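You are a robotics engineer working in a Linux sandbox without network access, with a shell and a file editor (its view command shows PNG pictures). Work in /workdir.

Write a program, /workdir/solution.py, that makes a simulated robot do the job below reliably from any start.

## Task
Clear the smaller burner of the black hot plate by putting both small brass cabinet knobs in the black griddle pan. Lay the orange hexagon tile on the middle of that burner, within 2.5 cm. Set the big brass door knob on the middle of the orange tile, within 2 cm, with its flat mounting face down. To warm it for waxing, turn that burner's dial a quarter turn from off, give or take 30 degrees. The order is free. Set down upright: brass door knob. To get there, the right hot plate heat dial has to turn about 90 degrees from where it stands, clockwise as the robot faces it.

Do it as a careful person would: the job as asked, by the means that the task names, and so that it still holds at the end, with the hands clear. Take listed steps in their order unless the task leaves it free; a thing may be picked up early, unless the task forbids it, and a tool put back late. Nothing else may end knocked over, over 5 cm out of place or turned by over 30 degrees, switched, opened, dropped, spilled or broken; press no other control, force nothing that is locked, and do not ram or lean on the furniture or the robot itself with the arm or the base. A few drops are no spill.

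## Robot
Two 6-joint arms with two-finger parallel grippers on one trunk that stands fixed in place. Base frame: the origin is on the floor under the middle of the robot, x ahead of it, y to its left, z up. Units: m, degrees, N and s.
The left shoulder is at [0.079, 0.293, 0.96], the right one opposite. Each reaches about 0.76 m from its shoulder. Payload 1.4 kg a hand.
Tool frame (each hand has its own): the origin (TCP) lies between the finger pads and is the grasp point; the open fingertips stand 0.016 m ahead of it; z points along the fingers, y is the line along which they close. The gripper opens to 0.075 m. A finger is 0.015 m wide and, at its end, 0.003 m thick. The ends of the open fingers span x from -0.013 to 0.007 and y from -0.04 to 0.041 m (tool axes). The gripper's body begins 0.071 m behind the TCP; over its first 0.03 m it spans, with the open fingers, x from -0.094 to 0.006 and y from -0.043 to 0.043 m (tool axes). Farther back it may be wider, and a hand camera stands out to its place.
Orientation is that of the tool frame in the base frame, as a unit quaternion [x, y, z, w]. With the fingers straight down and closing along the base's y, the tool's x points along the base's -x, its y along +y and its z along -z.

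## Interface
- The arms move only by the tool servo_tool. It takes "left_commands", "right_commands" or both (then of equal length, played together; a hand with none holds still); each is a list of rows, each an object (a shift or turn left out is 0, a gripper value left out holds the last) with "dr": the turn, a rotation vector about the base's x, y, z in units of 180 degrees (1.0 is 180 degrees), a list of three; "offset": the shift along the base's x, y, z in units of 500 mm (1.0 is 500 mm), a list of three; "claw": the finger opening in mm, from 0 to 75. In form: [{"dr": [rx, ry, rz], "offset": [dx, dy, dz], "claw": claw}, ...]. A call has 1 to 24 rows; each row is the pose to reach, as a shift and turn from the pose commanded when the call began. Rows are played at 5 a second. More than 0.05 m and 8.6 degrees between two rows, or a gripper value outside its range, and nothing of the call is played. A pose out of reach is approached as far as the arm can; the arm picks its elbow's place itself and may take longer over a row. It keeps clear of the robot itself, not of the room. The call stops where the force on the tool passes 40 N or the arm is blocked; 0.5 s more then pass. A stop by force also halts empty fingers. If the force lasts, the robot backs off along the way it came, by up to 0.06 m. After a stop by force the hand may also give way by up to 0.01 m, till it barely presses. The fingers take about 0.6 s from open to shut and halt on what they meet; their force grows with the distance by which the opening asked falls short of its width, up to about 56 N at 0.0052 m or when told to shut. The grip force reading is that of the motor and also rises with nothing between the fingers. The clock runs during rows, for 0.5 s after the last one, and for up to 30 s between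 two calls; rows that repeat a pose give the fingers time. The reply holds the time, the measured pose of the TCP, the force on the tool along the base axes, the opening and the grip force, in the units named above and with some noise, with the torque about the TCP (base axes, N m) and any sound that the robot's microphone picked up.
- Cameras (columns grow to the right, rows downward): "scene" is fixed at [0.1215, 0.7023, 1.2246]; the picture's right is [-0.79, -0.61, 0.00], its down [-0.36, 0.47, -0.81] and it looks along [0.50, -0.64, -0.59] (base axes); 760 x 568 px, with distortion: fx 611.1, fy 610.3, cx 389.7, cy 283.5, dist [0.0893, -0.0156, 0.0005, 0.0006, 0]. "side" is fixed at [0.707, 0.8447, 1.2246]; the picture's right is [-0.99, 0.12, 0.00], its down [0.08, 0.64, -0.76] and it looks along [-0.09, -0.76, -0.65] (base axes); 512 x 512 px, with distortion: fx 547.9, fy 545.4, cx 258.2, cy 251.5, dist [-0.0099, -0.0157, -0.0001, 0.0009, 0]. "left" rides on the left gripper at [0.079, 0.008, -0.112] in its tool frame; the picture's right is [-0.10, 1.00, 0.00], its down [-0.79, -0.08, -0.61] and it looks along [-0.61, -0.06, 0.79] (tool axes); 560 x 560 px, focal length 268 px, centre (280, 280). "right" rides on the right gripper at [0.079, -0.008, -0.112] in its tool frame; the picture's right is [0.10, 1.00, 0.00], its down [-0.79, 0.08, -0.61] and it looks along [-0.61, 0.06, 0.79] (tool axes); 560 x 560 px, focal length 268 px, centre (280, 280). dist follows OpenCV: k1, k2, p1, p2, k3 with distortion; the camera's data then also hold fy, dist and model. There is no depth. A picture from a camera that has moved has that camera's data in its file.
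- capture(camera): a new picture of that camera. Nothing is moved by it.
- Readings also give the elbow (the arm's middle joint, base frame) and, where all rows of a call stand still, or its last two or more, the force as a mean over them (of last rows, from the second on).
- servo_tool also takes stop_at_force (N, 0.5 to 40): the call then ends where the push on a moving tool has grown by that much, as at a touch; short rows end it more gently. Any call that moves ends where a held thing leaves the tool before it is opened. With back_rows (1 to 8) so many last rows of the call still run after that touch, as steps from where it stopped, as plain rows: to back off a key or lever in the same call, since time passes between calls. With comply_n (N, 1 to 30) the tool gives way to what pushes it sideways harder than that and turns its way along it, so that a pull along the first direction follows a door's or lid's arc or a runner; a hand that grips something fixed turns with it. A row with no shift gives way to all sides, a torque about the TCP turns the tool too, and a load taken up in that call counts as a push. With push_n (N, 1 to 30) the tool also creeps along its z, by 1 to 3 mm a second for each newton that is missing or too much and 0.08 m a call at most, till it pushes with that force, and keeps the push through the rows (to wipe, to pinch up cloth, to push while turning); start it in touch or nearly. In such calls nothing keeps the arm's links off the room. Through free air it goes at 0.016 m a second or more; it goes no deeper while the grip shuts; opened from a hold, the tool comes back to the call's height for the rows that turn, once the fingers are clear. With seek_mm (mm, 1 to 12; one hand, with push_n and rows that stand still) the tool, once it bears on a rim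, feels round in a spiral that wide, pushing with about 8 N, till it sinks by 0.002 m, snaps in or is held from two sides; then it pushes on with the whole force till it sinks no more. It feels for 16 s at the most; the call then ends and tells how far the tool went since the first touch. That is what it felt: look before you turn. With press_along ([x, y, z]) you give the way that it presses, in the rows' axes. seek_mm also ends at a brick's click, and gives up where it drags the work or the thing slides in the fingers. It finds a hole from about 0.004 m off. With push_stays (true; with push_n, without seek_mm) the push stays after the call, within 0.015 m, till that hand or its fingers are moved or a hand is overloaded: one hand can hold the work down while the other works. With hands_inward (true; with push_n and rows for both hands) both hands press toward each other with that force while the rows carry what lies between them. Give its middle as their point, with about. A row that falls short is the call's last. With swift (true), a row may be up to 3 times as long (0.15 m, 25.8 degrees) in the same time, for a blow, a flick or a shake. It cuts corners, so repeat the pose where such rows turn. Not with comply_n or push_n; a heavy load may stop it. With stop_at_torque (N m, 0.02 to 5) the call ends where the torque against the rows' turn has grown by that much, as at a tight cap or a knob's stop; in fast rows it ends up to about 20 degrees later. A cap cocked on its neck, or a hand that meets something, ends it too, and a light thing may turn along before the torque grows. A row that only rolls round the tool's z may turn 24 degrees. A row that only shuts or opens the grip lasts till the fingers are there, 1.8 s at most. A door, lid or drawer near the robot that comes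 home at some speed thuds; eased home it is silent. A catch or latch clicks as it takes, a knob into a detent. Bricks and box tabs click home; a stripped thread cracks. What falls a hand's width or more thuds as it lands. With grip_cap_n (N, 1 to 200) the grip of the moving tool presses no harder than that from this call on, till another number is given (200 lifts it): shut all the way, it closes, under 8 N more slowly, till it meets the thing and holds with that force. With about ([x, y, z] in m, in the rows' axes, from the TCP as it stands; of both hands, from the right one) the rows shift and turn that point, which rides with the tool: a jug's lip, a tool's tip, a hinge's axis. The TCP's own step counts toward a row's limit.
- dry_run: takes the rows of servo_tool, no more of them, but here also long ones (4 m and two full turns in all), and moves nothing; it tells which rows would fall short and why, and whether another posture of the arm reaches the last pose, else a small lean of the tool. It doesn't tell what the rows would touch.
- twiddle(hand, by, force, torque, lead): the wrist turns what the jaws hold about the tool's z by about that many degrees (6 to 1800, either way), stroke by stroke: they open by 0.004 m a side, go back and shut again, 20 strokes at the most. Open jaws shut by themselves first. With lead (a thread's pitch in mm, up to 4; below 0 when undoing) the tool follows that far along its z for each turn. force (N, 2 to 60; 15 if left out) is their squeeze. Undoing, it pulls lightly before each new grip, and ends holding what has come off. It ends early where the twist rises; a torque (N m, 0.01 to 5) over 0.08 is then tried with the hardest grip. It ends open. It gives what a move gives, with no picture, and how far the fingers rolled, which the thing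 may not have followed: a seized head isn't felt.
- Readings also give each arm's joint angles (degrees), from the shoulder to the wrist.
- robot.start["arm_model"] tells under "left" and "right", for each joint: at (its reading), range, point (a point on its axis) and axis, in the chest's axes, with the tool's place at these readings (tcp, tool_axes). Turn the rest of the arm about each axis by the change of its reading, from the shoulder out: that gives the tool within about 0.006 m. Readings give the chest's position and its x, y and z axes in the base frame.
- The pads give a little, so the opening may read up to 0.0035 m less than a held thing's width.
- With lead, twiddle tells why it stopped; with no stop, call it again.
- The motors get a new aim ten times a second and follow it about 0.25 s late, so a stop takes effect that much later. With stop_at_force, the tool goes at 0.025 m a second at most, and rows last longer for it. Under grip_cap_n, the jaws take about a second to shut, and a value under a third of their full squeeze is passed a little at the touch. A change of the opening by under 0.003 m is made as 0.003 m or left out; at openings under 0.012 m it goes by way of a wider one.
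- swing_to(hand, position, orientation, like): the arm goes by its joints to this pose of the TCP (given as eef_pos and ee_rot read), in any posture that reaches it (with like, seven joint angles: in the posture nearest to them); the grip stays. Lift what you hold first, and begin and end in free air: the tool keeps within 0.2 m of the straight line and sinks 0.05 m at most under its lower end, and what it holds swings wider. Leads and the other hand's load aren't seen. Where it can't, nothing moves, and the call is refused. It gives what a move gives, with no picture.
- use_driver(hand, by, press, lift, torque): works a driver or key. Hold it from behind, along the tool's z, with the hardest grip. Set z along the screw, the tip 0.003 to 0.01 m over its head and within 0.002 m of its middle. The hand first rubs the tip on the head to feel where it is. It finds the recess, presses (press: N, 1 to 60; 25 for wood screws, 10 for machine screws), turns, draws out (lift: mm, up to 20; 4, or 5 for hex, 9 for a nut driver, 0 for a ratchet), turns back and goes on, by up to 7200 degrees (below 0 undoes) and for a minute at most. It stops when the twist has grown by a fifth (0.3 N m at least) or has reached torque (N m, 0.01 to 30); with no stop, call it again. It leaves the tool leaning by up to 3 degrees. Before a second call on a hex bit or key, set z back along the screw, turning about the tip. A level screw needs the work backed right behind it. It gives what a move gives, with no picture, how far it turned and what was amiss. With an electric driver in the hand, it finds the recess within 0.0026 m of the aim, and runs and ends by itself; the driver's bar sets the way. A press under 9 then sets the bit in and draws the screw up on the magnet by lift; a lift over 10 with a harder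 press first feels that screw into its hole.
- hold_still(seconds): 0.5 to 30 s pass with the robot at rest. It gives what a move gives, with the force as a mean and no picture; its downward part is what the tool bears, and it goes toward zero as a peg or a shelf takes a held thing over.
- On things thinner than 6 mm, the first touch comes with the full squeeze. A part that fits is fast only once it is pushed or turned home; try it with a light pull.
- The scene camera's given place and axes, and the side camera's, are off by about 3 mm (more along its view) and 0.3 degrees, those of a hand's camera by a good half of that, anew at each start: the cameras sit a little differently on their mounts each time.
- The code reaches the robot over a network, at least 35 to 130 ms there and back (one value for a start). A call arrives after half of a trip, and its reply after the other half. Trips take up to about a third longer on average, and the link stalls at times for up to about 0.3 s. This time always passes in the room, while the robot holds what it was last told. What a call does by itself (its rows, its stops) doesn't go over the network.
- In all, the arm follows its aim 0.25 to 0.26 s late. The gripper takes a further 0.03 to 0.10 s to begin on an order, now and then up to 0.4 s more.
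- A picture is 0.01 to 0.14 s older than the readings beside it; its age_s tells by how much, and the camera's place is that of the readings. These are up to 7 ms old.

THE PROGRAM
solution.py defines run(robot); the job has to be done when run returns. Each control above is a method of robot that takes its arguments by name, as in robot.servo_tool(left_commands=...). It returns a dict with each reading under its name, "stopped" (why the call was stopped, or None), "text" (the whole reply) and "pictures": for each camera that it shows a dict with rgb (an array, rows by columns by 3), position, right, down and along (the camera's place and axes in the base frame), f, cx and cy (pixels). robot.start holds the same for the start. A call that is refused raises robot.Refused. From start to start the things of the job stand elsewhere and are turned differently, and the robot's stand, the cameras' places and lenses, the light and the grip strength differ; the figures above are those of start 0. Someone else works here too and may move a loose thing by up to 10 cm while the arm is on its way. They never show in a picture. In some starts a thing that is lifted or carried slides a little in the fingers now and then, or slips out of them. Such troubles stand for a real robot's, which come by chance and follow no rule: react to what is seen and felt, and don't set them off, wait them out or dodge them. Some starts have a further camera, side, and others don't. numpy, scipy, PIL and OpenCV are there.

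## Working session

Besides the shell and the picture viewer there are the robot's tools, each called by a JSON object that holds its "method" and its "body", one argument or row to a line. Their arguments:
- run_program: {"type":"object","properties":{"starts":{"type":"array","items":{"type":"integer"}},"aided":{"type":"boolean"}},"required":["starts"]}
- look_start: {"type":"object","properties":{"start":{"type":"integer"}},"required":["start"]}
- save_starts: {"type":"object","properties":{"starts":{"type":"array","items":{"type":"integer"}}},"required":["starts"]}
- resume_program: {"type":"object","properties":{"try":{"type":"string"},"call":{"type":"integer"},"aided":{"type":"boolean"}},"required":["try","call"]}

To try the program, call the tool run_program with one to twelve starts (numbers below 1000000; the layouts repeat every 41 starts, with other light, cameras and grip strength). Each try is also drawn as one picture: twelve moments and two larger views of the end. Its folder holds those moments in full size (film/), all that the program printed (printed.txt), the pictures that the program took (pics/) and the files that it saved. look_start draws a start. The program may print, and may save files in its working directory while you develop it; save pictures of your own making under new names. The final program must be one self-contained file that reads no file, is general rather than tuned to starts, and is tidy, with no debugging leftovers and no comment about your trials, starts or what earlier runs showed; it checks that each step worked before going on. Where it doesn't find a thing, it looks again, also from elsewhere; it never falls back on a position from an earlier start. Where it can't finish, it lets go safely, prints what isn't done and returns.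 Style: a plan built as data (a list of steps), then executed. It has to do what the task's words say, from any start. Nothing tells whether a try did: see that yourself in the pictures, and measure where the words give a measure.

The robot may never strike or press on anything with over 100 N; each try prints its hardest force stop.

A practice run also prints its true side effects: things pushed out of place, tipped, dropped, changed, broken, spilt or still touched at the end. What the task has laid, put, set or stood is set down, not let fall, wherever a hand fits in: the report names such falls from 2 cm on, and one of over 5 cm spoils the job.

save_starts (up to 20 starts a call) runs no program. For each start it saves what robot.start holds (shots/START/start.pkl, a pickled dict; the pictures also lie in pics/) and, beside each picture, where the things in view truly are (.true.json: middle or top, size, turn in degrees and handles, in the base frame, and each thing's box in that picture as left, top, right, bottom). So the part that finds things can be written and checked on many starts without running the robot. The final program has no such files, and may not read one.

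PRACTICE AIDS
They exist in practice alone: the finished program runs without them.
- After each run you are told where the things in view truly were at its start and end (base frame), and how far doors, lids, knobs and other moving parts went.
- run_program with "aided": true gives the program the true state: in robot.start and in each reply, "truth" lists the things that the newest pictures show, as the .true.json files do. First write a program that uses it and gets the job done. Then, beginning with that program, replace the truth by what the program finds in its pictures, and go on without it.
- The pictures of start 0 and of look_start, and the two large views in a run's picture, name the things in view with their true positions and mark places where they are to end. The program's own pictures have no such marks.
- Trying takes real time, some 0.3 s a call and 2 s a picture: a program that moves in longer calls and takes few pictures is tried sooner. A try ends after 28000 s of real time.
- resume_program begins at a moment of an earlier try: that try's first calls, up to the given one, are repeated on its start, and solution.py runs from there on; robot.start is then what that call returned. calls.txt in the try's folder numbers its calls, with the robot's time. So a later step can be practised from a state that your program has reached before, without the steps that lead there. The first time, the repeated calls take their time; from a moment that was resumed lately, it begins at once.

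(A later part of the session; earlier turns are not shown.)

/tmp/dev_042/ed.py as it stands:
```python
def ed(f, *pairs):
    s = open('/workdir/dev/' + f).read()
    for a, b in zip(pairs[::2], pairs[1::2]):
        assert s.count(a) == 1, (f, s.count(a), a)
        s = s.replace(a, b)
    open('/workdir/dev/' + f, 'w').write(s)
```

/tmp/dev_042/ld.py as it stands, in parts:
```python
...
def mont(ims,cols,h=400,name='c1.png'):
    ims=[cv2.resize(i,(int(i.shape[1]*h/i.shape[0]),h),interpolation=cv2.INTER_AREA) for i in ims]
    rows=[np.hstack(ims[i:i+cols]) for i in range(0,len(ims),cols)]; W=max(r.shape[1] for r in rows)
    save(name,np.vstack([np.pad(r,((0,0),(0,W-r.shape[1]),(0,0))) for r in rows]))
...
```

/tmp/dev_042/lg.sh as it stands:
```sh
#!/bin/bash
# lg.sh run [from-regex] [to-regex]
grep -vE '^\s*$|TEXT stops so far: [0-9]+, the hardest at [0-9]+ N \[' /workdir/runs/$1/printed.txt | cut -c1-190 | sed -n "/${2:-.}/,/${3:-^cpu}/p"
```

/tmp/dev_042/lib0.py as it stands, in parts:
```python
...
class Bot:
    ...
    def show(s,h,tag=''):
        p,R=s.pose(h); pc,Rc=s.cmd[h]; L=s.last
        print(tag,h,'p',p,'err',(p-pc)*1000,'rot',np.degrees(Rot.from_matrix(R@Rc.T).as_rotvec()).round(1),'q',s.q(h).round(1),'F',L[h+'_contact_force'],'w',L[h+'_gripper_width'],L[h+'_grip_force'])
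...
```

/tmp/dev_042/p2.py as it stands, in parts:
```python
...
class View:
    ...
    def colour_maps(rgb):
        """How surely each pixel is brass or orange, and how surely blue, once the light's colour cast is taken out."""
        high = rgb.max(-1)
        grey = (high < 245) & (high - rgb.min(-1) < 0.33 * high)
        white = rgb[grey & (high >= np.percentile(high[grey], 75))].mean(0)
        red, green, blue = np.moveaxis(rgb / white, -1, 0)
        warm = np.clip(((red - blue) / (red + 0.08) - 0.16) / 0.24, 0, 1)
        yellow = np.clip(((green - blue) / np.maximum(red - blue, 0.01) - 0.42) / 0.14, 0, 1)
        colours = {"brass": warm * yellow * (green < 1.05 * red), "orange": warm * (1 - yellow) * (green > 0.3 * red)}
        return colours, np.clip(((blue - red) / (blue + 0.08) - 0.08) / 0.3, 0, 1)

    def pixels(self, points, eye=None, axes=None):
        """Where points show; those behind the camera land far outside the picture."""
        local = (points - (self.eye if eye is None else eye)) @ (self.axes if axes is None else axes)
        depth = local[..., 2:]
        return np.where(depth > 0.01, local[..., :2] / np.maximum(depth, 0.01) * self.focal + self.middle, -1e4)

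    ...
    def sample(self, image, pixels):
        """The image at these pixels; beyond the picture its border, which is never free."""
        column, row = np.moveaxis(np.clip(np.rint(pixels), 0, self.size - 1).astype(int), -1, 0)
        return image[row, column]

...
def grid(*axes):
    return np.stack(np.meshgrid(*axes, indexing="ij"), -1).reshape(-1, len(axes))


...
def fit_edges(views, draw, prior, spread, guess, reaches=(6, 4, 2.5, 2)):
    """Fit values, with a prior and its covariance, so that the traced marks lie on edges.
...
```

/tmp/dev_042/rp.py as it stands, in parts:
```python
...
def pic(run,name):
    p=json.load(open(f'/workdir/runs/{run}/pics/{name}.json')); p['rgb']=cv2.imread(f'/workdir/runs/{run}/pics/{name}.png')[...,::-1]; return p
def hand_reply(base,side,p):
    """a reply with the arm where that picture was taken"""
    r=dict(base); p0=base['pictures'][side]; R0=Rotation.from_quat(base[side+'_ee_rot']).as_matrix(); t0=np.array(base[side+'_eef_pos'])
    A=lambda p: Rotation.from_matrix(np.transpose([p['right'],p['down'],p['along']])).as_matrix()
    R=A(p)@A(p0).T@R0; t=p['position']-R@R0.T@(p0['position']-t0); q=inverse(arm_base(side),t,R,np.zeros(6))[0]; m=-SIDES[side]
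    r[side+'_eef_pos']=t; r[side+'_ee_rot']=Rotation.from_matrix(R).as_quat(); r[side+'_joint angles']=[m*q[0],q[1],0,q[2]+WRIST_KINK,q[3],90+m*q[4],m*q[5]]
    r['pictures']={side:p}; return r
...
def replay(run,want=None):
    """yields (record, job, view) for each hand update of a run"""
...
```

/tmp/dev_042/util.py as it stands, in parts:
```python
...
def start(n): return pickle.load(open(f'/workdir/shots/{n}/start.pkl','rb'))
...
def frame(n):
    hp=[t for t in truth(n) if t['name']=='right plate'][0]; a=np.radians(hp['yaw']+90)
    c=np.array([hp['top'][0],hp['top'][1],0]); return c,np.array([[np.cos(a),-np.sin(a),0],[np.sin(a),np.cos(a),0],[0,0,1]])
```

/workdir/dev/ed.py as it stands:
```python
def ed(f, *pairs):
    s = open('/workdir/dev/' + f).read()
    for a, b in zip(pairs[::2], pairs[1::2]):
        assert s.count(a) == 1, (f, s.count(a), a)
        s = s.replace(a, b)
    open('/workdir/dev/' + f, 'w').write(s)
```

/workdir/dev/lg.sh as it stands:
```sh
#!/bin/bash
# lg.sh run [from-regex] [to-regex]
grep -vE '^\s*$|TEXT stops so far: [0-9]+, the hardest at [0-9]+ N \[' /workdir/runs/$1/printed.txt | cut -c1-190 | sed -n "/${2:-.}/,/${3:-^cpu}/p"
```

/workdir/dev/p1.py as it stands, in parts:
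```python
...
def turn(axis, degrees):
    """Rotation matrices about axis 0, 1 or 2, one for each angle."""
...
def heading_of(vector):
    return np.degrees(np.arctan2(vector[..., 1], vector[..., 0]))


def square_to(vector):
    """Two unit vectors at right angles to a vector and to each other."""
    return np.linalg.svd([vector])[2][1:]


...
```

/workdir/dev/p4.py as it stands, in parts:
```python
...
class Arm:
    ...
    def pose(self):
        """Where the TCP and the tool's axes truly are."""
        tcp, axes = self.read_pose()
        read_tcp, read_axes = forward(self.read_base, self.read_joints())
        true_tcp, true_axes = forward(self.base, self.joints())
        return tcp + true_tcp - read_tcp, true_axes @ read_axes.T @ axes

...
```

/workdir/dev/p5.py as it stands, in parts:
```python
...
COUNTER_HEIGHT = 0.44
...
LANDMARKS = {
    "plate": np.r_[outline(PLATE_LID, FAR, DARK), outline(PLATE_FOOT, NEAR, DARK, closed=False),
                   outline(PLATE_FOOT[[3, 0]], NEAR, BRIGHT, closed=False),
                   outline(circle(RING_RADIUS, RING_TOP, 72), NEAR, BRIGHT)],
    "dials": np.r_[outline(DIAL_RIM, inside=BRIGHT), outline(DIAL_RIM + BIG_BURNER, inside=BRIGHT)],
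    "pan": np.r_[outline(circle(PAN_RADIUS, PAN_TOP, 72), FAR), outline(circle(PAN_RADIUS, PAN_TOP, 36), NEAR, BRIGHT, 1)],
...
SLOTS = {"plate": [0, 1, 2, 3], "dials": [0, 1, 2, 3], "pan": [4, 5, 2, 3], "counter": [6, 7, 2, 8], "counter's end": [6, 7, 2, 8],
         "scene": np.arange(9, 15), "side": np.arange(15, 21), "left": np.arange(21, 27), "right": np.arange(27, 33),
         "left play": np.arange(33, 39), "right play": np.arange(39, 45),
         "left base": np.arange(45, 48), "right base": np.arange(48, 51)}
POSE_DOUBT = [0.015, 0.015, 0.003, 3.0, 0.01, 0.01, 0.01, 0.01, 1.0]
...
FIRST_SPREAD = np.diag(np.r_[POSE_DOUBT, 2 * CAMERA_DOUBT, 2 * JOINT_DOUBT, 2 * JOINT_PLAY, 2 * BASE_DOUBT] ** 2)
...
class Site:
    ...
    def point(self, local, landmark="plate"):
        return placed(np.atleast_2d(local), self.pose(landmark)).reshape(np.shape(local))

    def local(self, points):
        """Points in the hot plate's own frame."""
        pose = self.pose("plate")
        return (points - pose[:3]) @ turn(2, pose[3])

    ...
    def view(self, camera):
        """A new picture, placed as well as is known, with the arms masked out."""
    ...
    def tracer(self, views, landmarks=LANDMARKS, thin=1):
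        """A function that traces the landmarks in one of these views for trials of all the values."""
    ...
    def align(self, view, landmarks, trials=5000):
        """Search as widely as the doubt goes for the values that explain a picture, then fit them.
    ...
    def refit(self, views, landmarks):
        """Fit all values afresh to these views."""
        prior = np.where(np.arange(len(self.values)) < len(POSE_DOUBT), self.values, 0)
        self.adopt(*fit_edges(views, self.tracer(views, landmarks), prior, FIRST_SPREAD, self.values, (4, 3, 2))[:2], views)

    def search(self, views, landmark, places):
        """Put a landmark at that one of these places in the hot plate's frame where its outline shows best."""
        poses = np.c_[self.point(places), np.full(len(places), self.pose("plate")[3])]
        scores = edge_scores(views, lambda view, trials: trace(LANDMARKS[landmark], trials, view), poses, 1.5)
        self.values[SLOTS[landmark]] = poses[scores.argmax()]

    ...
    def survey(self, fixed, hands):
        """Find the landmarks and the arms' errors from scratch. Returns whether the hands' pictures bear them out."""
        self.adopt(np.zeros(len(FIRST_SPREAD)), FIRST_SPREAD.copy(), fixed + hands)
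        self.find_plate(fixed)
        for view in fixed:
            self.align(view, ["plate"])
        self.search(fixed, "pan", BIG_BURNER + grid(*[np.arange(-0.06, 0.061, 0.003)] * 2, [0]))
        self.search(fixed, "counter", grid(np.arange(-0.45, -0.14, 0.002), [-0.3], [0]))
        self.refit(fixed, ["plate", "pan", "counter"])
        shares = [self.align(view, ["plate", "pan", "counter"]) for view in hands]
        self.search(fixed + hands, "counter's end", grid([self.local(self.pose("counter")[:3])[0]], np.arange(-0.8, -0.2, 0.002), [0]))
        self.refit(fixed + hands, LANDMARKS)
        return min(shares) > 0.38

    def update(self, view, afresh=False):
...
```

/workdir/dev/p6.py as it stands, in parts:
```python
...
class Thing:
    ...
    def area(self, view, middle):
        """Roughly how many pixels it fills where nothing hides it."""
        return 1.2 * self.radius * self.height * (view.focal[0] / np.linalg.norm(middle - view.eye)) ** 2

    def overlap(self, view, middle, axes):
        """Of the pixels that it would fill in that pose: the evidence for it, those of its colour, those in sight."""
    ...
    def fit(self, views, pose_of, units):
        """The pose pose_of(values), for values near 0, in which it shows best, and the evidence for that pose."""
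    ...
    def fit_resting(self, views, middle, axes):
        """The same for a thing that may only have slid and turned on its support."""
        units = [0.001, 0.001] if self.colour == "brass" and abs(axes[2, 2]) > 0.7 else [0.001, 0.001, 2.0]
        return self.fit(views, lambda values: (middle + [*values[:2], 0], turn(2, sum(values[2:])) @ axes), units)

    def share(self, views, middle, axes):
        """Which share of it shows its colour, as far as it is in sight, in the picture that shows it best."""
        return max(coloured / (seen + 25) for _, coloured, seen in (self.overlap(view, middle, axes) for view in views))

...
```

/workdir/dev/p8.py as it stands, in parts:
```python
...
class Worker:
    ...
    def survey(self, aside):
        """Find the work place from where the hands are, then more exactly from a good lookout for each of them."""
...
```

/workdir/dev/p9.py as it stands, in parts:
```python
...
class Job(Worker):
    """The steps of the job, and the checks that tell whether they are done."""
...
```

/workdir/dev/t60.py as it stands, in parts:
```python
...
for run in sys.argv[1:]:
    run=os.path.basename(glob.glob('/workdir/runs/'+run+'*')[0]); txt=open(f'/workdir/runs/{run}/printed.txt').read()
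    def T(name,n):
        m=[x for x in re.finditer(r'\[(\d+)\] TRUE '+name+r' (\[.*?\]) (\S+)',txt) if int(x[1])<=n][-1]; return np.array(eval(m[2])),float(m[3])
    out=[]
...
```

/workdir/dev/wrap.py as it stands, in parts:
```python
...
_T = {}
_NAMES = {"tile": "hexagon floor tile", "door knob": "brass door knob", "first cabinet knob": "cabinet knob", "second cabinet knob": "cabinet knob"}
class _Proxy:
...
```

View /workdir/dev/c1.png

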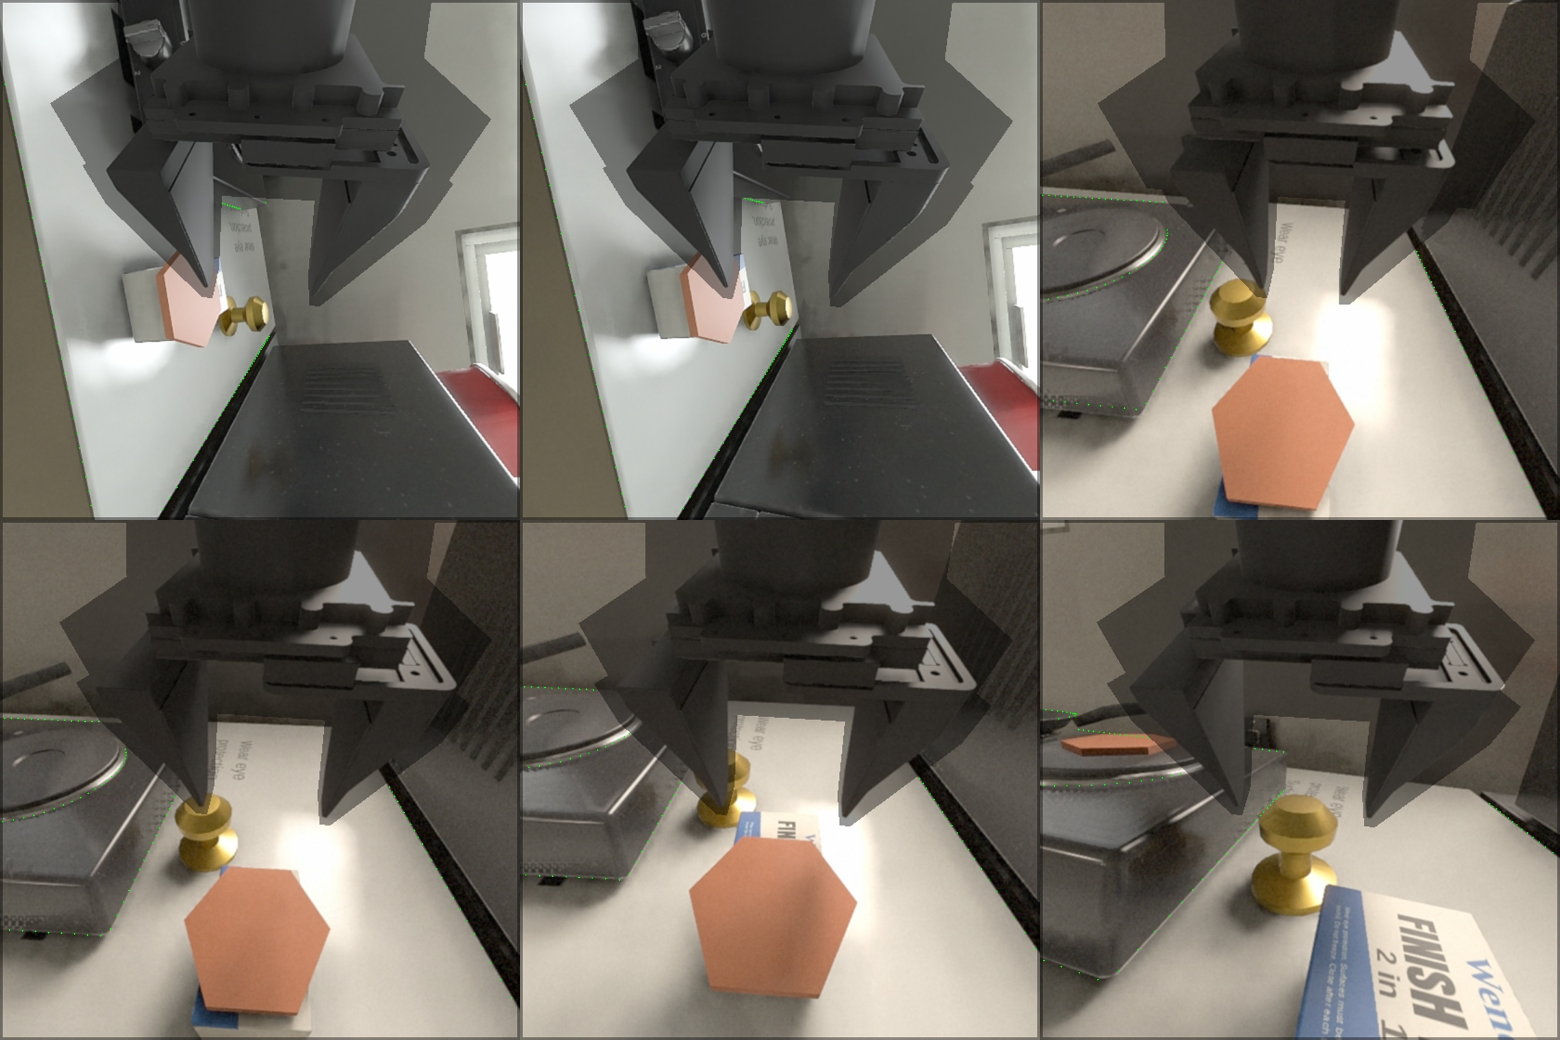

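```bash
cd /workdir/dev && cat > t63.py <<'E'
from rp import *
import re
ims=[]
for run,ns,name,key in (('046_start28',(76,83,90,97),'hexagon floor tile',0),('046_start4',(69,76),'hexagon floor tile',0)):
    txt=open(f'/workdir/runs/{run}/printed.txt').read()
    def T(name,n):
        m=[x for x in re.finditer(r'\[(\d+)\] TRUE '+name+r' (\[.*?\]) (\S+)',txt) if int(x[1])<=n][-1]; return np.array(eval(m[2])),float(m[3])
    for u,job,v in replay(run,lambda u:u['n'] in ns):
        tc,ty=T(name,u['n']); t=job.things[key]; t.middle=tc+[0,0,job.site.pose('plate')[2]-.44]; t.axes=turn(2,ty+30)
        across=square_to(t.middle-v.eye)
        (m,a),_=t.fit([v],lambda x:(t.middle+x@across,t.axes),[.001,.001]); rest,_=t.fit_resting([v],t.middle,t.axes)
        print(run,u['n'],'r %.2f'%u['r'],u['off'],'share %.2f'%t.share([v],m,a),(m-t.middle)*1e3,(rest[0]-t.middle)*1e3, v.sample(v.rgb,v.pixels(m+np.array([[0,-.02,0],[0.02,0,0],[-.02,0,0]]))).round().tolist())
        ims.append((np.dstack([v.colours['orange'],v.colours['brass'],v.plain*.5])*255).astype(np.uint8)[::-1,::-1])
mont(ims,3,400)
E
OMP_NUM_THREADS=1 python t63.py; ./lg.sh 046_start4 . 'Next: the tile drawn' | grep 'observe\|survey'
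```

```text
046_start28 76 r 0.73 [-0.3  0.1 -0.1 -2.6 -0.4  4. ] share 0.46 [-0.4 -0.8  0.7] [ 0. -2.  0.] [[219.0, 179.0, 167.0], [43.0, 41.0, 38.0], [211.0, 168.0, 153.0]]
046_start28 83 r 0.77 [-0.2  0.1  0.  -2.8 -0.5  4.1] share 0.47 [-0.4 -0.8  0.7] [ 0.  -1.5  0. ] [[206.0, 169.0, 157.0], [108.0, 112.0, 112.0], [199.0, 159.0, 145.0]]
046_start28 90 r 0.78 [-0.2  0.1  0.  -2.8 -0.5  4.1] share 0.47 [-0.4 -0.8  0.7] [ 0.  -1.5  0. ] [[200.0, 164.0, 153.0], [144.0, 149.0, 148.0], [191.0, 153.0, 140.0]]
046_start28 97 r 0.77 [-0.1  0.2  0.  -2.9 -0.5  4.1] share 0.49 [-0.4 -0.8  0.7] [ 0. -2.  0.] [[212.0, 173.0, 161.0], [75.0, 77.0, 75.0], [205.0, 162.0, 148.0]]
046_start4 69 r 0.49 [ 0.4  0.4  0.6 -0.7 -0.9 -3.6] share 0.99 [-5.7  2.3 -2. ] [-6.  2.  0.] [[198.0, 104.0, 64.0], [187.0, 97.0, 59.0], [168.0, 84.0, 51.0]]
046_start4 76 r 0.67 [ 0.5  0.1  0.   0.3 -0.1 -3.7] share 0.97 [-0.5  3.  -0.2] [-0.5  3.   0. ] [[174.0, 92.0, 59.0], [170.0, 88.0, 55.0], [137.0, 68.0, 41.0]]
   [4] survey True [588.  -33.4 438.1] -0.2 pan [-19.6 239.2] corner [-238.4 -414.2] [-0.1  0.   0.   1.5  0.5  0.7] [ 0.1 -0.  -0.  -0.9  0.2 -3.8]
   [10] survey True [587.8 -28.2 436.7] -0.1 pan [-19.6 238.2] corner [-238.4 -410.8] [-0.1  0.1  0.1  1.9  0.3  1.1] [ 0.2  0.  -0.  -1.1 -1.  -3.8]
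   [10] observe ri le sc si tile e[ 0.3 -2.5  0.5] door e[ 1.3 -2.8  0. ] firs e[ 0.3 -3.4  0.5] seco e[ 0.8 -2.6  0.5] box [ 0.3 -2.5] 1
   [13] observe le sc si tile e[ 1.1 -7.8  0.3] door e[  3.1 -11.1   0. ] firs e[ 0.  -3.2  0.5] seco e[ 0.5 -2.3  0.5] box [-0.9 -1.8] 4
   [40] observe le sc si tile e[  0.8 -11.9  -0.1] door e[  2.8 -11.6   0. ] firs e[ 1.8 -2.  -0. ] seco e[ 1.  -2.8  0.5] box [-2.2 -1.9] 2
   [66] observe le sc si tile e[  0.7 -11.8  -0.3] door e[  2.6 -11.4   0. ] firs e[ 1.4 -1.3 -0. ] seco e[ 0.4 -2.1 -0. ] box [-3.3 -0.8] 0
   [74] observe ri sc si tile e[ 1.3 -2.2 -0.9] door e[ 0.7 -1.9  0. ] firs e[ 0.7 -0.8 -0. ] seco e[-0.3 -1.  -0. ] box [-0.7 -3.2] -3
   [84] observe ri sc si tile e[ 0.9 -0.6 -1. ] door e[ 0.9 -8.3  0. ] firs e[ 1.3 -1.7 -0. ] seco e[-0.2 -1.5 -0. ] box [-1.1 -1.5] 1
   [106] observe ri sc si tile e[ 0.9 -2.4  0.5] door e[  2.1 -10.5   0. ] firs e[ 1.5 -1.4 -0. ] seco e[-0.  -1.7 -0. ] box [-0.4 -1.1] 1
   [117] observe ri sc si tile e[ 0.8 -3.   0.5] door e[ 0.4 -1.7  0. ] firs e[ 1.  -0.6 -0. ] seco e[-0.  -0.8 -0. ] box [-0.5 -0.8] 1
   [142] observe ri sc si tile e[ 0.5 -0.9  0.5] door e[-0.  -2.4 -0. ] firs e[ 1.1  0.1 -0. ] seco e[ 0.1 -0.2 -0. ] box [-0.4 -0.6] 1
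   [157] observe ri sc si tile e[ 0.5 -2.9  0.5] door e[ 0.5 -4.4 -0. ] firs e[ 1.1 -0.5 -0. ] seco e[-0.4 -0.7 -0. ] box [-0.4 -0.6] 1
   [161] observe sc si tile e[ 0.5 -2.9  0.5] door e[ 0.5 -4.4 -0. ] firs e[ 1.1 -1.5 -0. ] seco e[ 0.1 -1.7 -0. ] box [-0.4 -0.6] 1
```

View /workdir/dev/c1.png

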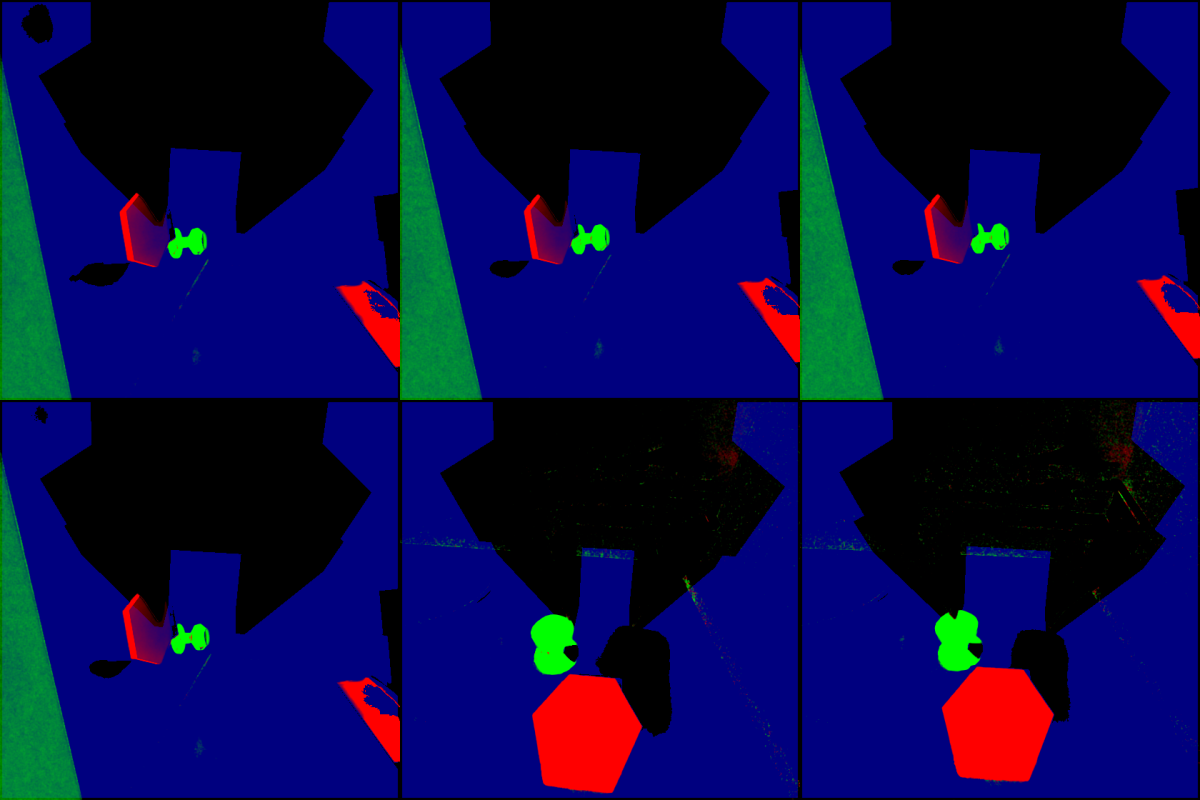

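```bash
cd /workdir/dev && grep -h 'survey' ../runs/046*/printed.txt | cut -c1-150 | awk 'NR%2==0'; cat > t64.py <<'E'
from rp import *
def resurvey(run,draw=False):
    fs=sorted(os.path.basename(f)[:-5] for f in glob.glob(f'/workdir/runs/{run}/pics/*.json') if 'true' not in f)
    n=int(run.split('start')[1]); st=start(n%41); st['pictures']={c:pic(run,'000_'+c) for c in('scene','side','left','right') if '000_'+c in fs}
    class R: start=st
    job=Job(R); S=job.site; fs=[f for f in fs if f[:3]!='000']
    k=len(S.fixed); fixed=[S.view(f[4:],{'pictures':{f[4:]:pic(run,f)}}) for f in fs[:k]]
    def hand(f):
        s=f[4:]; S.arms[s].reply=hand_reply(st,s,pic(run,f)); return S.view(s,S.arms[s].reply)
    first=[hand(f) for f in fs[k:k+2]]; S.survey(fixed,first); v1=S.values.copy()
    second=[hand(f) for f in fs[k+2:k+4]]
    return job,fixed,first,second,v1
if __name__=='__main__':
    job,fixed,first,second,v1=resurvey(sys.argv[1]); S=job.site
    np.set_printoptions(precision=4)
    print(v1[:21]); S.survey(fixed,second); print(S.values[:21])
    mont([show(S,v,1.5) for v in fixed+second],2,640)
E
OMP_NUM_THREADS=1 python t64.py 046_start4
```

```text
   [10] survey True [590.   11.5 438.4] -0.0 pan [-19.5 240.4] corner [-240.4 -416.4] [-0.1  0.   0.   1.  -0.1  3.7] [ 0.1  0.   0.  -0.5  0.2 -1. ]
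   [10] survey True [640.7  15.2 441.6] 0.2 pan [-19.3 239.5] corner [-239.7 -415.2] [-0.   0.   0.  -0.   1.1  0.9] [ 0.   0.  -0.   0.1  1.  -0.6]
   [11] survey True [591.7 163.4 442.4] -0.0 pan [-19.7 240. ] corner [-239.6 -416.3] [-0.   0.   0.   0.   0.9 -0.9] [-0.1 -0.   0.  -0.3 -1.2 -2.7]
   [10] survey True [590.8  62.9 439.2] 0.0 pan [-19.7 240.6] corner [-240.1 -415.4] [ 0.  -0.  -0.  -2.6 -2.2  0.4] [-0.1  0.   0.   1.1 -0.6  5.3]
   [10] survey True [591.2  65.1 442.2] -0.1 pan [-20.1 239.4] corner [-239.  -413.5] [ 0.  -0.  -0.  -1.  -1.7  0.4] [ 0.   0.  -0.   1.7  1.9 -0.1]
   [10] survey True [639.7  14.9 441.3] -0.2 pan [-19.7 240.1] corner [-239.4 -415.5] [ 0.1 -0.  -0.1 -4.1  0.3 -4.4] [ 0.   0.  -0.  -2.3  0.9  1.2]
   [10] survey True [589.4 -35.6 440.8] 0.0 pan [-19.7 239.9] corner [-238.9 -412.2] [-0.   0.   0.   0.8  0.2  1.3] [ 0.   0.   0.   1.5 -0.7 -0.5]
   [10] survey True [690.4  64.2 439.6] -0.0 pan [-20.  240.2] corner [-239.7 -413.8] [-0.1  0.  -0.  -1.4 -2.4  3.4] [0.  0.1 0.  3.  1.2 0.3]
   [11] survey True [ 463.6 -441.4  442.1] -45.0 pan [-20.4 239.5] corner [-240.3 -417.4] [ 0.  -0.  -0.  -3.   0.9  0.6] [-0.2  0.1  0.1 -2.2 -0.8  3
   [11] survey True [640.2 115.7 441.9] 0.0 pan [-19.6 239.7] corner [-239.9 -413.4] [ 0.1  0.   0.   1.4  2.  -5.4] [-0.1  0.   0.   1.9 -0.7  2.6]
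   [10] survey True [587.8 -28.2 436.7] -0.1 pan [-19.6 238.2] corner [-238.4 -410.8] [-0.1  0.1  0.1  1.9  0.3  1.1] [ 0.2  0.  -0.  -1.1 -1.  -3.8]
   [11] survey True [ 585.1 -136.9  434.3] 0.2 pan [-17.7 241.3] corner [-242.1 -419.9] [-0.2  0.1  0.   1.2 -0.7  0.9] [ 0.   0.   0.   3.9 -1.6  1.2
[ 0.5877 -0.0332  0.4384 -0.1695  0.5689  0.2061  0.3482 -0.4467 -0.1001  0.004  -0.0041  0.0075  0.1278  0.2055 -0.0069 -0.0002 -0.     -0.0024 -0.0895  0.0215  0.0047]
[ 0.5878 -0.0284  0.4371 -0.0803  0.5686  0.2097  0.3486 -0.439  -0.0275  0.004  -0.0043  0.0076  0.2237  0.1506  0.007   0.0001 -0.0006 -0.002   0.1902  0.063   0.0055]
```

View /workdir/dev/c1.png

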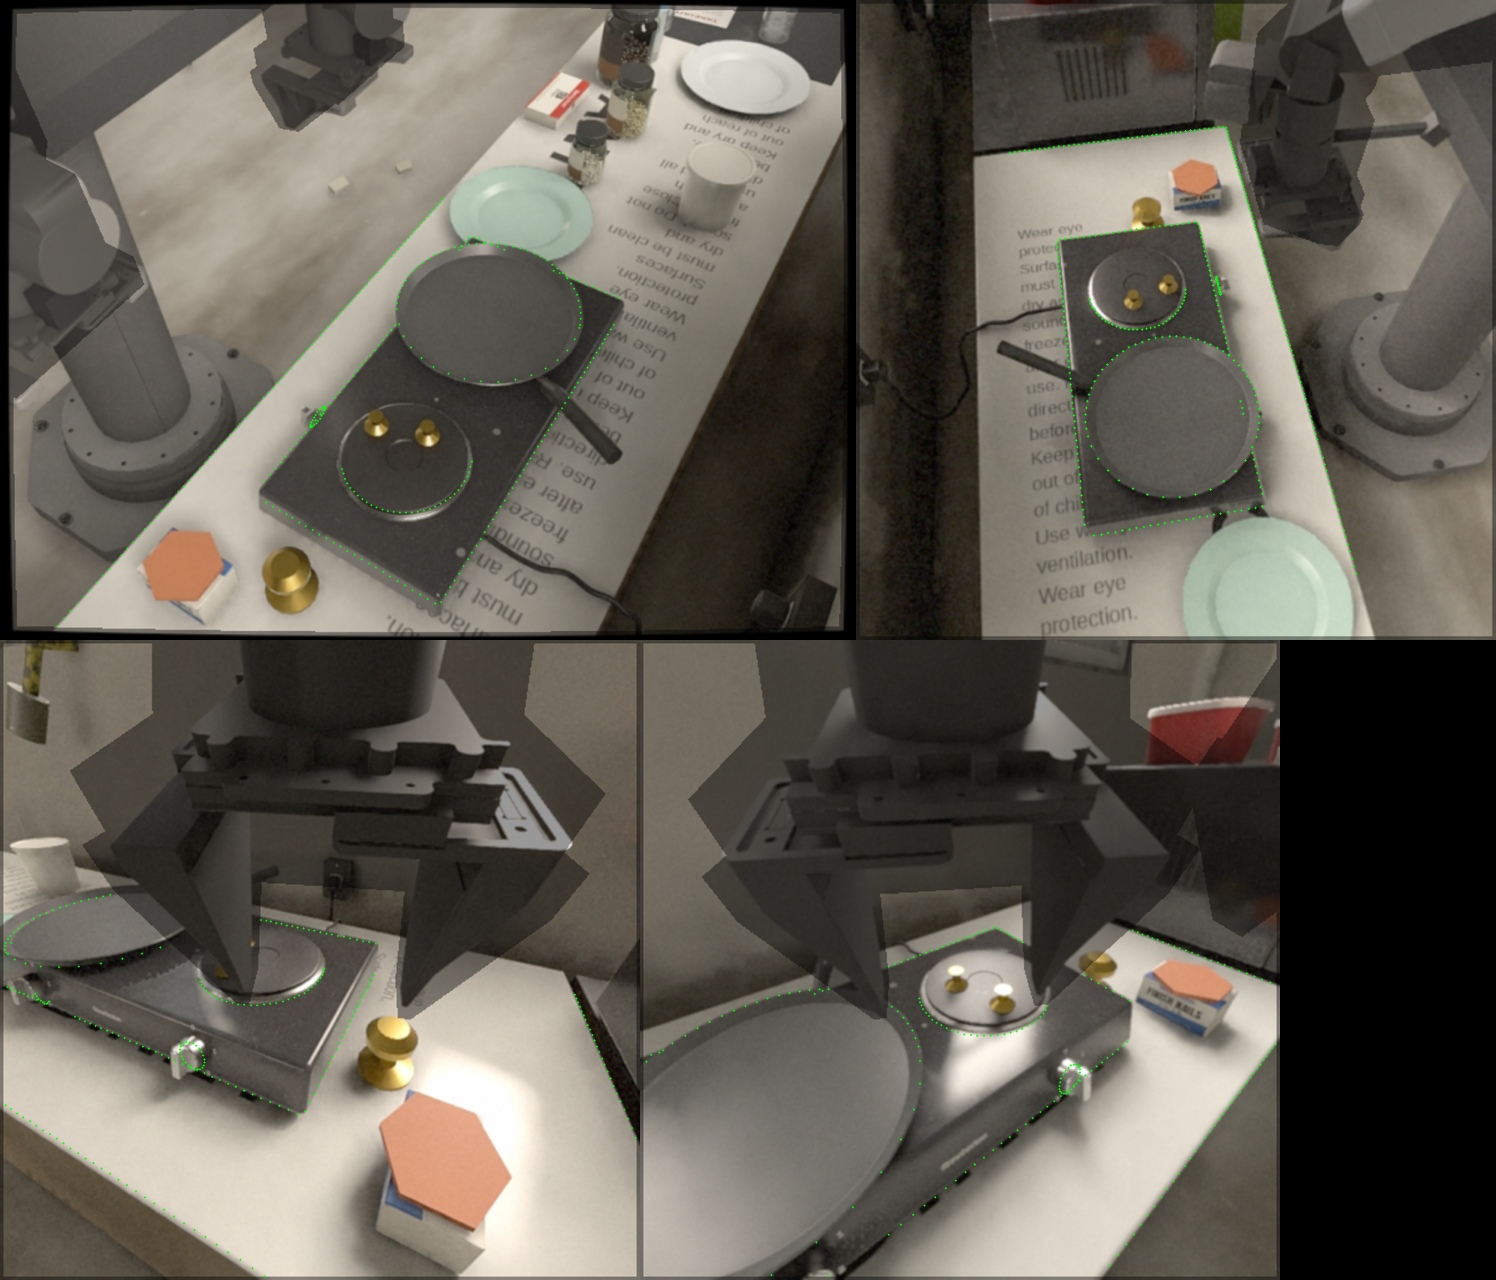

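```bash
cd /workdir/dev && cat o1.txt; cat > t65.py <<'E'
from t64 import *
def quality(S,v):
    _,_,f,n=fit_edges([v],S.tracer([v]),S.values,FIRST_SPREAD*1e-6,S.values,(2,)); return f/(n+10)
def relerr(S,v,n):
    """where the view puts true points, against where the site has them"""
    c,R=frame(n%41); out=[]
    job=S.job; t=job.tile; t.axes=turn(2,heading_of(R[:,0])+30); t.middle=S.point([-.14,-.235,.0535])
    if t.overlap(v,t.middle,t.axes)[2]<.6*t.area(v,t.middle): return '      -'
    (m,a),_=t.fit_resting([v],t.middle,t.axes); return '%3d %3d'%tuple(np.round((m-t.middle)@R*1e3)[:2])
for d in sorted(sum((glob.glob(f'/workdir/runs/{r}*') for r in sys.argv[1:]),[])):
    run=os.path.basename(d); n=int(run.split('start')[1]); t0=time.time()
    job,fixed,first,second,v1=resurvey(run); S=job.site; S.job=job; t0=time.time(); ok=S.survey(fixed,second); c,R=frame(n%41)
    print('%-13s'%run,ok,(S.values[:3]-c-.44*Z)*1e3,' | '.join('%s %.2f %s'%(v.camera[:2],quality(S,v),relerr(S,v,n)) for v in fixed+second),'%.0fs'%(time.time()-t0),flush=True)
E
(OMP_NUM_THREADS=1 python t65.py 042 > o1.txt 2>&1 &) ; OMP_NUM_THREADS=1 python t65.py 046 > o2.txt 2>&1; sleep 20; cat o1.txt o2.txt
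```

```text
042_start0    True [ 0.5 -1.3  0.7] sc 0.70   0   1 | si 0.79  -1   0 | ri 0.65   1   0 | le 0.63   1   0 10s
042_start103  True [-2.8 -2.1  4.5] sc 0.66   1   0 | si 0.77  -1   0 | ri 0.54   2   1 | le 0.63   1  -1 11s
042_start11   True [0.8 0.7 1.5] sc 0.81  -1  -1 | si 0.69   0  -1 | ri 0.64   1   0 | le 0.57   1  -1 10s
042_start17   True [ 0.4 -0.1  0.6] sc 0.74  -1  -1 | si 0.59  -2   0 | ri 0.62   1  -1 | le 0.59   1  -1 12s
042_start18   True [-0.9  0.2 -0.2] sc 0.73  -1   0 | si 0.63   0  -2 | ri 0.61   1   1 | le 0.61   1  -1 11s
042_start27   True [-0.6 -2.2  1. ] sc 0.75  -1   1 | si 0.70   0   2 | ri 0.64   2   1 | le 0.52   1   2 8s
042_start28   True [0.9 0.8 2. ] sc 0.76  -1  -1 | si 0.56  -1  -1 | ri 0.53   0  -4 | le 0.59   1  -2 11s
042_start32   True [ 0.4  0.5 -0.4] sc 0.65   0  -1 | si 0.74  -1   0 | ri 0.65   1   0 | le 0.62   1  -1 8s
042_start36   True [ 0.7 -2.6  0.5] sc 0.69   0   0 | si 0.79  -1   0 | ri 0.58   1   0 | le 0.48   1  -1 10s
042_start5    True [ 0.1 -0.3  3.4] sc 0.75   0  -1 | si 0.66   0  -1 | ri 0.62   1   0 | le 0.61   1   0 9s
042_start6    True [ 0.9 -1.   2.3] sc 0.70   0  -1 | si 0.76   0   0 | ri 0.55   1  -1 | le 0.66   0   1 11s
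042_start7    True [0.5 0.2 1.4] sc 0.58  -1  -1 | si 0.79  -1   0 | ri 0.54   1  -1 | le 0.61   1  -1 10s
046_start10   True [ 0.2 -3.4 -1.7] sc 0.73  -1  -1 | si 0.68  -1   0 | ri 0.63   1   0 | le 0.65   1  -2 10s
046_start11   True [0.9 0.4 1.3] sc 0.81  -1  -1 | si 0.69   0  -1 | ri 0.63   1   0 | le 0.57   1  -1 8s
046_start12   True [ 1.8 -1.4  2.4] sc 0.72  -1   0 | si 0.74   1  -2 | ri 0.65   1   0 | le 0.57  -1   1 9s
046_start13   True [ 1.  -1.8 -1. ] sc 0.70  -1   0 | si 0.75   0   0 | ri 0.71   1   0 | le 0.63   1  -1 9s
046_start14   True [1.4 0.2 1.9] sc 0.79   0   1 | si 0.67  -1  -1 | ri 0.70   1   1 | le 0.59   1   0 10s
046_start17   True [ 0.3 -0.1  0.9] sc 0.74  -1   0 | si 0.59  -2   0 | ri 0.59   1  -1 | le 0.60   0  -1 11s
046_start2    True [-0.4 -0.6  0.7] sc 0.73  -2   1 | si 0.73  -1  -1 | ri 0.62   1   1 | le 0.64   1   2 12s
046_start20   True [ 0.8 -0.8 -0.8] sc 0.73   0   0 | si 0.66  -1  -1 | ri 0.68   1   1 | le 0.63   0  -1 12s
046_start28   True [0.8 0.6 2.3] sc 0.76  -1  -1 | si 0.56  -2   0 | ri 0.52   0  -4 | le 0.59   1  -2 10s
046_start3    True [0.3 0.7 1.7] sc 0.78  -1   1 | si 0.78  -1   1 | ri 0.66   0   0 | le 0.60  -1   1 11s
046_start4    True [-2.2  6.6 -2.9] sc 0.47   1 -13 | si 0.76  -1   2 | ri 0.35   0  -3 | le 0.45   1   0 11s
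046_start8    True [-4.2 -0.6 -5. ] sc 0.69  -2   1 | si 0.61  -2  -2 | ri 0.53   0  -5 | le 0.61   0  -4 8s
```

```bash
cd /workdir/dev && cat > e.py <<'E'
from ed import ed
ed('p5.py', '''        prior = np.where(np.arange(len(self.values)) < len(POSE_DOUBT), self.values, 0)
''', '''        prior = np.where(np.arange(len(self.values)) < len(POSE_DOUBT), self.values, 0)
        prior[SLOTS["plate"][2]] = COUNTER_HEIGHT
''', '''        shares = [self.align(view, ["plate", "pan", "counter"]) for view in hands]
        self.search(fixed + hands, "counter's end", grid([self.local(self.pose("counter")[:3])[0]], np.arange(-0.8, -0.2, 0.002), [0]))
        self.refit(fixed + hands, LANDMARKS)
        return min(shares) > 0.38
''', '''        for view in hands:
            self.align(view, ["plate", "pan", "counter"])
        views, shares = fixed + hands, []
        self.search(views, "counter's end", grid([self.local(self.pose("counter")[:3])[0]], np.arange(-0.8, -0.2, 0.002), [0]))
        for view in views:
            self.refit([other for other in views if other is not view], LANDMARKS)
            shares.append(self.align(view, LANDMARKS))
        self.refit(views, LANDMARKS); self.shares = shares
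        return min(shares) > 0.38
''', '''        """Find the landmarks and the arms' errors from scratch. Returns whether the hands' pictures bear them out."""
''', '''        """Find the landmarks and the arms' errors from scratch. Returns whether all pictures bear them out.

        In the end each picture is matched anew to what the others show, in case it had locked on to wrong edges.
        """
''')
ed('p2.py', '''        colours = {"brass": warm * yellow * (green < 1.05 * red), "orange": warm * (1 - yellow) * (green > 0.3 * red)}
''', '''        pink = np.clip(((red - green) / (red + 0.5) - 0.06) / 0.08, 0, 1)
        colours = {"brass": warm * yellow * (green < 1.05 * red), "orange": np.maximum(warm, pink) * (1 - yellow) * (green > 0.3 * red)}
''')
E
python e.py; sed -i "s/'%.0fs'%(time.time()-t0),flush/np.round(np.array(S.shares)*100),'%.0fs'%(time.time()-t0),flush/" t65.py; (OMP_NUM_THREADS=1 python t65.py 042 > o1.txt 2>&1 &) ; OMP_NUM_THREADS=1 python t65.py 046 > o2.txt 2>&1; sleep 25; cat o1.txt o2.txt;  OMP_NUM_THREADS=1 python t63.py | cut -c1-110
```

```text
042_start0    True [ 0.5 -1.4  0.5] sc 0.70   0   0 | si 0.79   0   0 | ri 0.65   1   1 | le 0.63   1   0 [70. 79. 65. 63.] 13s
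042_start103  True [-3.  -2.3  3.1] sc 0.66   1   0 | si 0.77  -1   0 | ri 0.55   2   1 | le 0.63   1  -1 [66. 77. 55. 63.] 13s
042_start11   True [0.8 0.6 0.9] sc 0.81   0  -1 | si 0.69   1  -1 | ri 0.64   1   0 | le 0.57   0  -1 [81. 69. 64. 57.] 13s
042_start17   True [ 0.5 -0.2  0.5] sc 0.74  -1  -1 | si 0.59  -1   0 | ri 0.62   0  -1 | le 0.60   0  -1 [73. 59. 62. 59.] 13s
042_start18   True [-0.8  0.1 -0.2] sc 0.73  -1  -1 | si 0.63  -1   0 | ri 0.60   1   1 | le 0.61   1   0 [73. 63. 60. 61.] 13s
042_start27   True [-0.5 -2.2  0.7] sc 0.74  -1   0 | si 0.70   1   1 | ri 0.64   2   1 | le 0.53   1   2 [74. 70. 63. 52.] 13s
042_start28   True [0.6 0.3 1.5] sc 0.76  -1  -1 | si 0.56  -1   0 | ri 0.56   0  -3 | le 0.59   1  -2 [75. 56. 56. 59.] 14s
042_start32   True [ 0.5  0.3 -0.5] sc 0.65   0   0 | si 0.74  -1   0 | ri 0.65   1   0 | le 0.62   1  -1 [65. 74. 65. 62.] 13s
042_start36   True [ 0.8 -2.7  0.4] sc 0.69   1  -1 | si 0.79  -1  -1 | ri 0.58   1   0 | le 0.48   2  -1 [69. 79. 59. 48.] 12s
042_start5    True [-0.1 -0.5  1.8] sc 0.75  -1  -1 | si 0.65   0  -1 | ri 0.63   1   1 | le 0.62   1   0 [74. 65. 64. 62.] 12s
042_start6    True [ 0.9 -1.6  1.4] sc 0.70  -1  -1 | si 0.76  -1  -1 | ri 0.58   1   0 | le 0.66   0   0 [70. 76. 58. 66.] 13s
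042_start7    True [0.3 0.1 0.8] sc 0.58  -1  -1 | si 0.80  -1   0 | ri 0.54   2  -1 | le 0.61   1   1 [58. 79. 54. 61.] 13s
046_start10   True [ 0.4 -3.1 -0.8] sc 0.73  -1  -1 | si 0.68  -1   0 | ri 0.63   1   0 | le 0.65   1  -2 [72. 67. 61. 65.] 14s
046_start11   True [0.7 0.4 0.7] sc 0.81   0  -1 | si 0.69   1  -1 | ri 0.63   1   0 | le 0.57   1  -1 [81. 69. 63. 58.] 13s
046_start12   True [ 1.6 -1.4  1.5] sc 0.72  -1   0 | si 0.74   0  -2 | ri 0.64   1   0 | le 0.56   0   1 [72. 74. 65. 57.] 13s
046_start13   True [ 1.  -1.7 -0.7] sc 0.70  -1  -1 | si 0.75   0   0 | ri 0.71   1   0 | le 0.64   1  -1 [70. 75. 71. 63.] 13s
046_start14   True [1.4 0.1 1.4] sc 0.79  -1   1 | si 0.67  -1   0 | ri 0.70   1   1 | le 0.59   1   1 [79. 67. 70. 59.] 13s
046_start17   True [ 0.4 -0.1  0.7] sc 0.74  -1  -1 | si 0.59  -1   0 | ri 0.59   1  -1 | le 0.60   0  -1 [73. 59. 59. 60.] 14s
046_start2    True [-0.3 -0.7  0.5] sc 0.73  -1   1 | si 0.73  -1  -1 | ri 0.62   1   1 | le 0.64   1   2 [73. 72. 61. 64.] 13s
046_start20   True [ 0.9 -0.8 -0.6] sc 0.73   0   0 | si 0.66  -1  -1 | ri 0.68   1   1 | le 0.63   0  -1 [73. 66. 68. 63.] 14s
046_start28   True [0.4 0.2 1.6] sc 0.76  -1  -1 | si 0.57  -2   0 | ri 0.55   0  -3 | le 0.59   1  -2 [75. 56. 55. 59.] 12s
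046_start3    True [0.2 0.6 1.1] sc 0.78  -2   0 | si 0.78  -1   1 | ri 0.67   0   1 | le 0.60   1   1 [78. 78. 67. 60.] 13s
046_start4    True [ 1.1 -3.2  1.8] sc 0.63  -1   0 | si 0.77  -1   0 | ri 0.63   1   1 | le 0.57   0   1 [63. 76. 62. 57.] 13s
046_start8    True [-0.8  1.8  0.8] sc 0.66  -1   0 | si 0.74  -1  -1 | ri 0.56   1  -5 | le 0.64   0  -2 [66. 63. 55. 64.] 13s
046_start28 76 r 0.73 [-0.3  0.1 -0.1 -2.6 -0.4  4. ] share 0.96 [-0.8 -1.1  0.8] [ 0. -2.  0.] [[219.0, 179.0
046_start28 83 r 0.77 [-0.2  0.1  0.  -2.8 -0.5  4.1] share 0.96 [-0.8 -1.1  0.8] [ 0. -2.  0.] [[206.0, 169.0
046_start28 90 r 0.78 [-0.2  0.1  0.  -2.8 -0.5  4.1] share 0.95 [-0.8 -1.1  0.8] [ 0. -2.  0.] [[200.0, 164.0
046_start28 97 r 0.77 [-0.1  0.2  0.  -2.9 -0.5  4.1] share 0.96 [-0.8 -1.1  0.8] [ 0. -2.  0.] [[211.0, 173.0
046_start4 69 r 0.49 [ 0.4  0.4  0.6 -0.7 -0.9 -3.6] share 0.99 [-5.7  2.3 -2. ] [-6.  2.  0.] [[198.0, 104.0,
046_start4 76 r 0.67 [ 0.5  0.1  0.   0.3 -0.1 -3.7] share 0.98 [-0.5  3.  -0.2] [-0.5  3.   0. ] [[174.0, 92.
```

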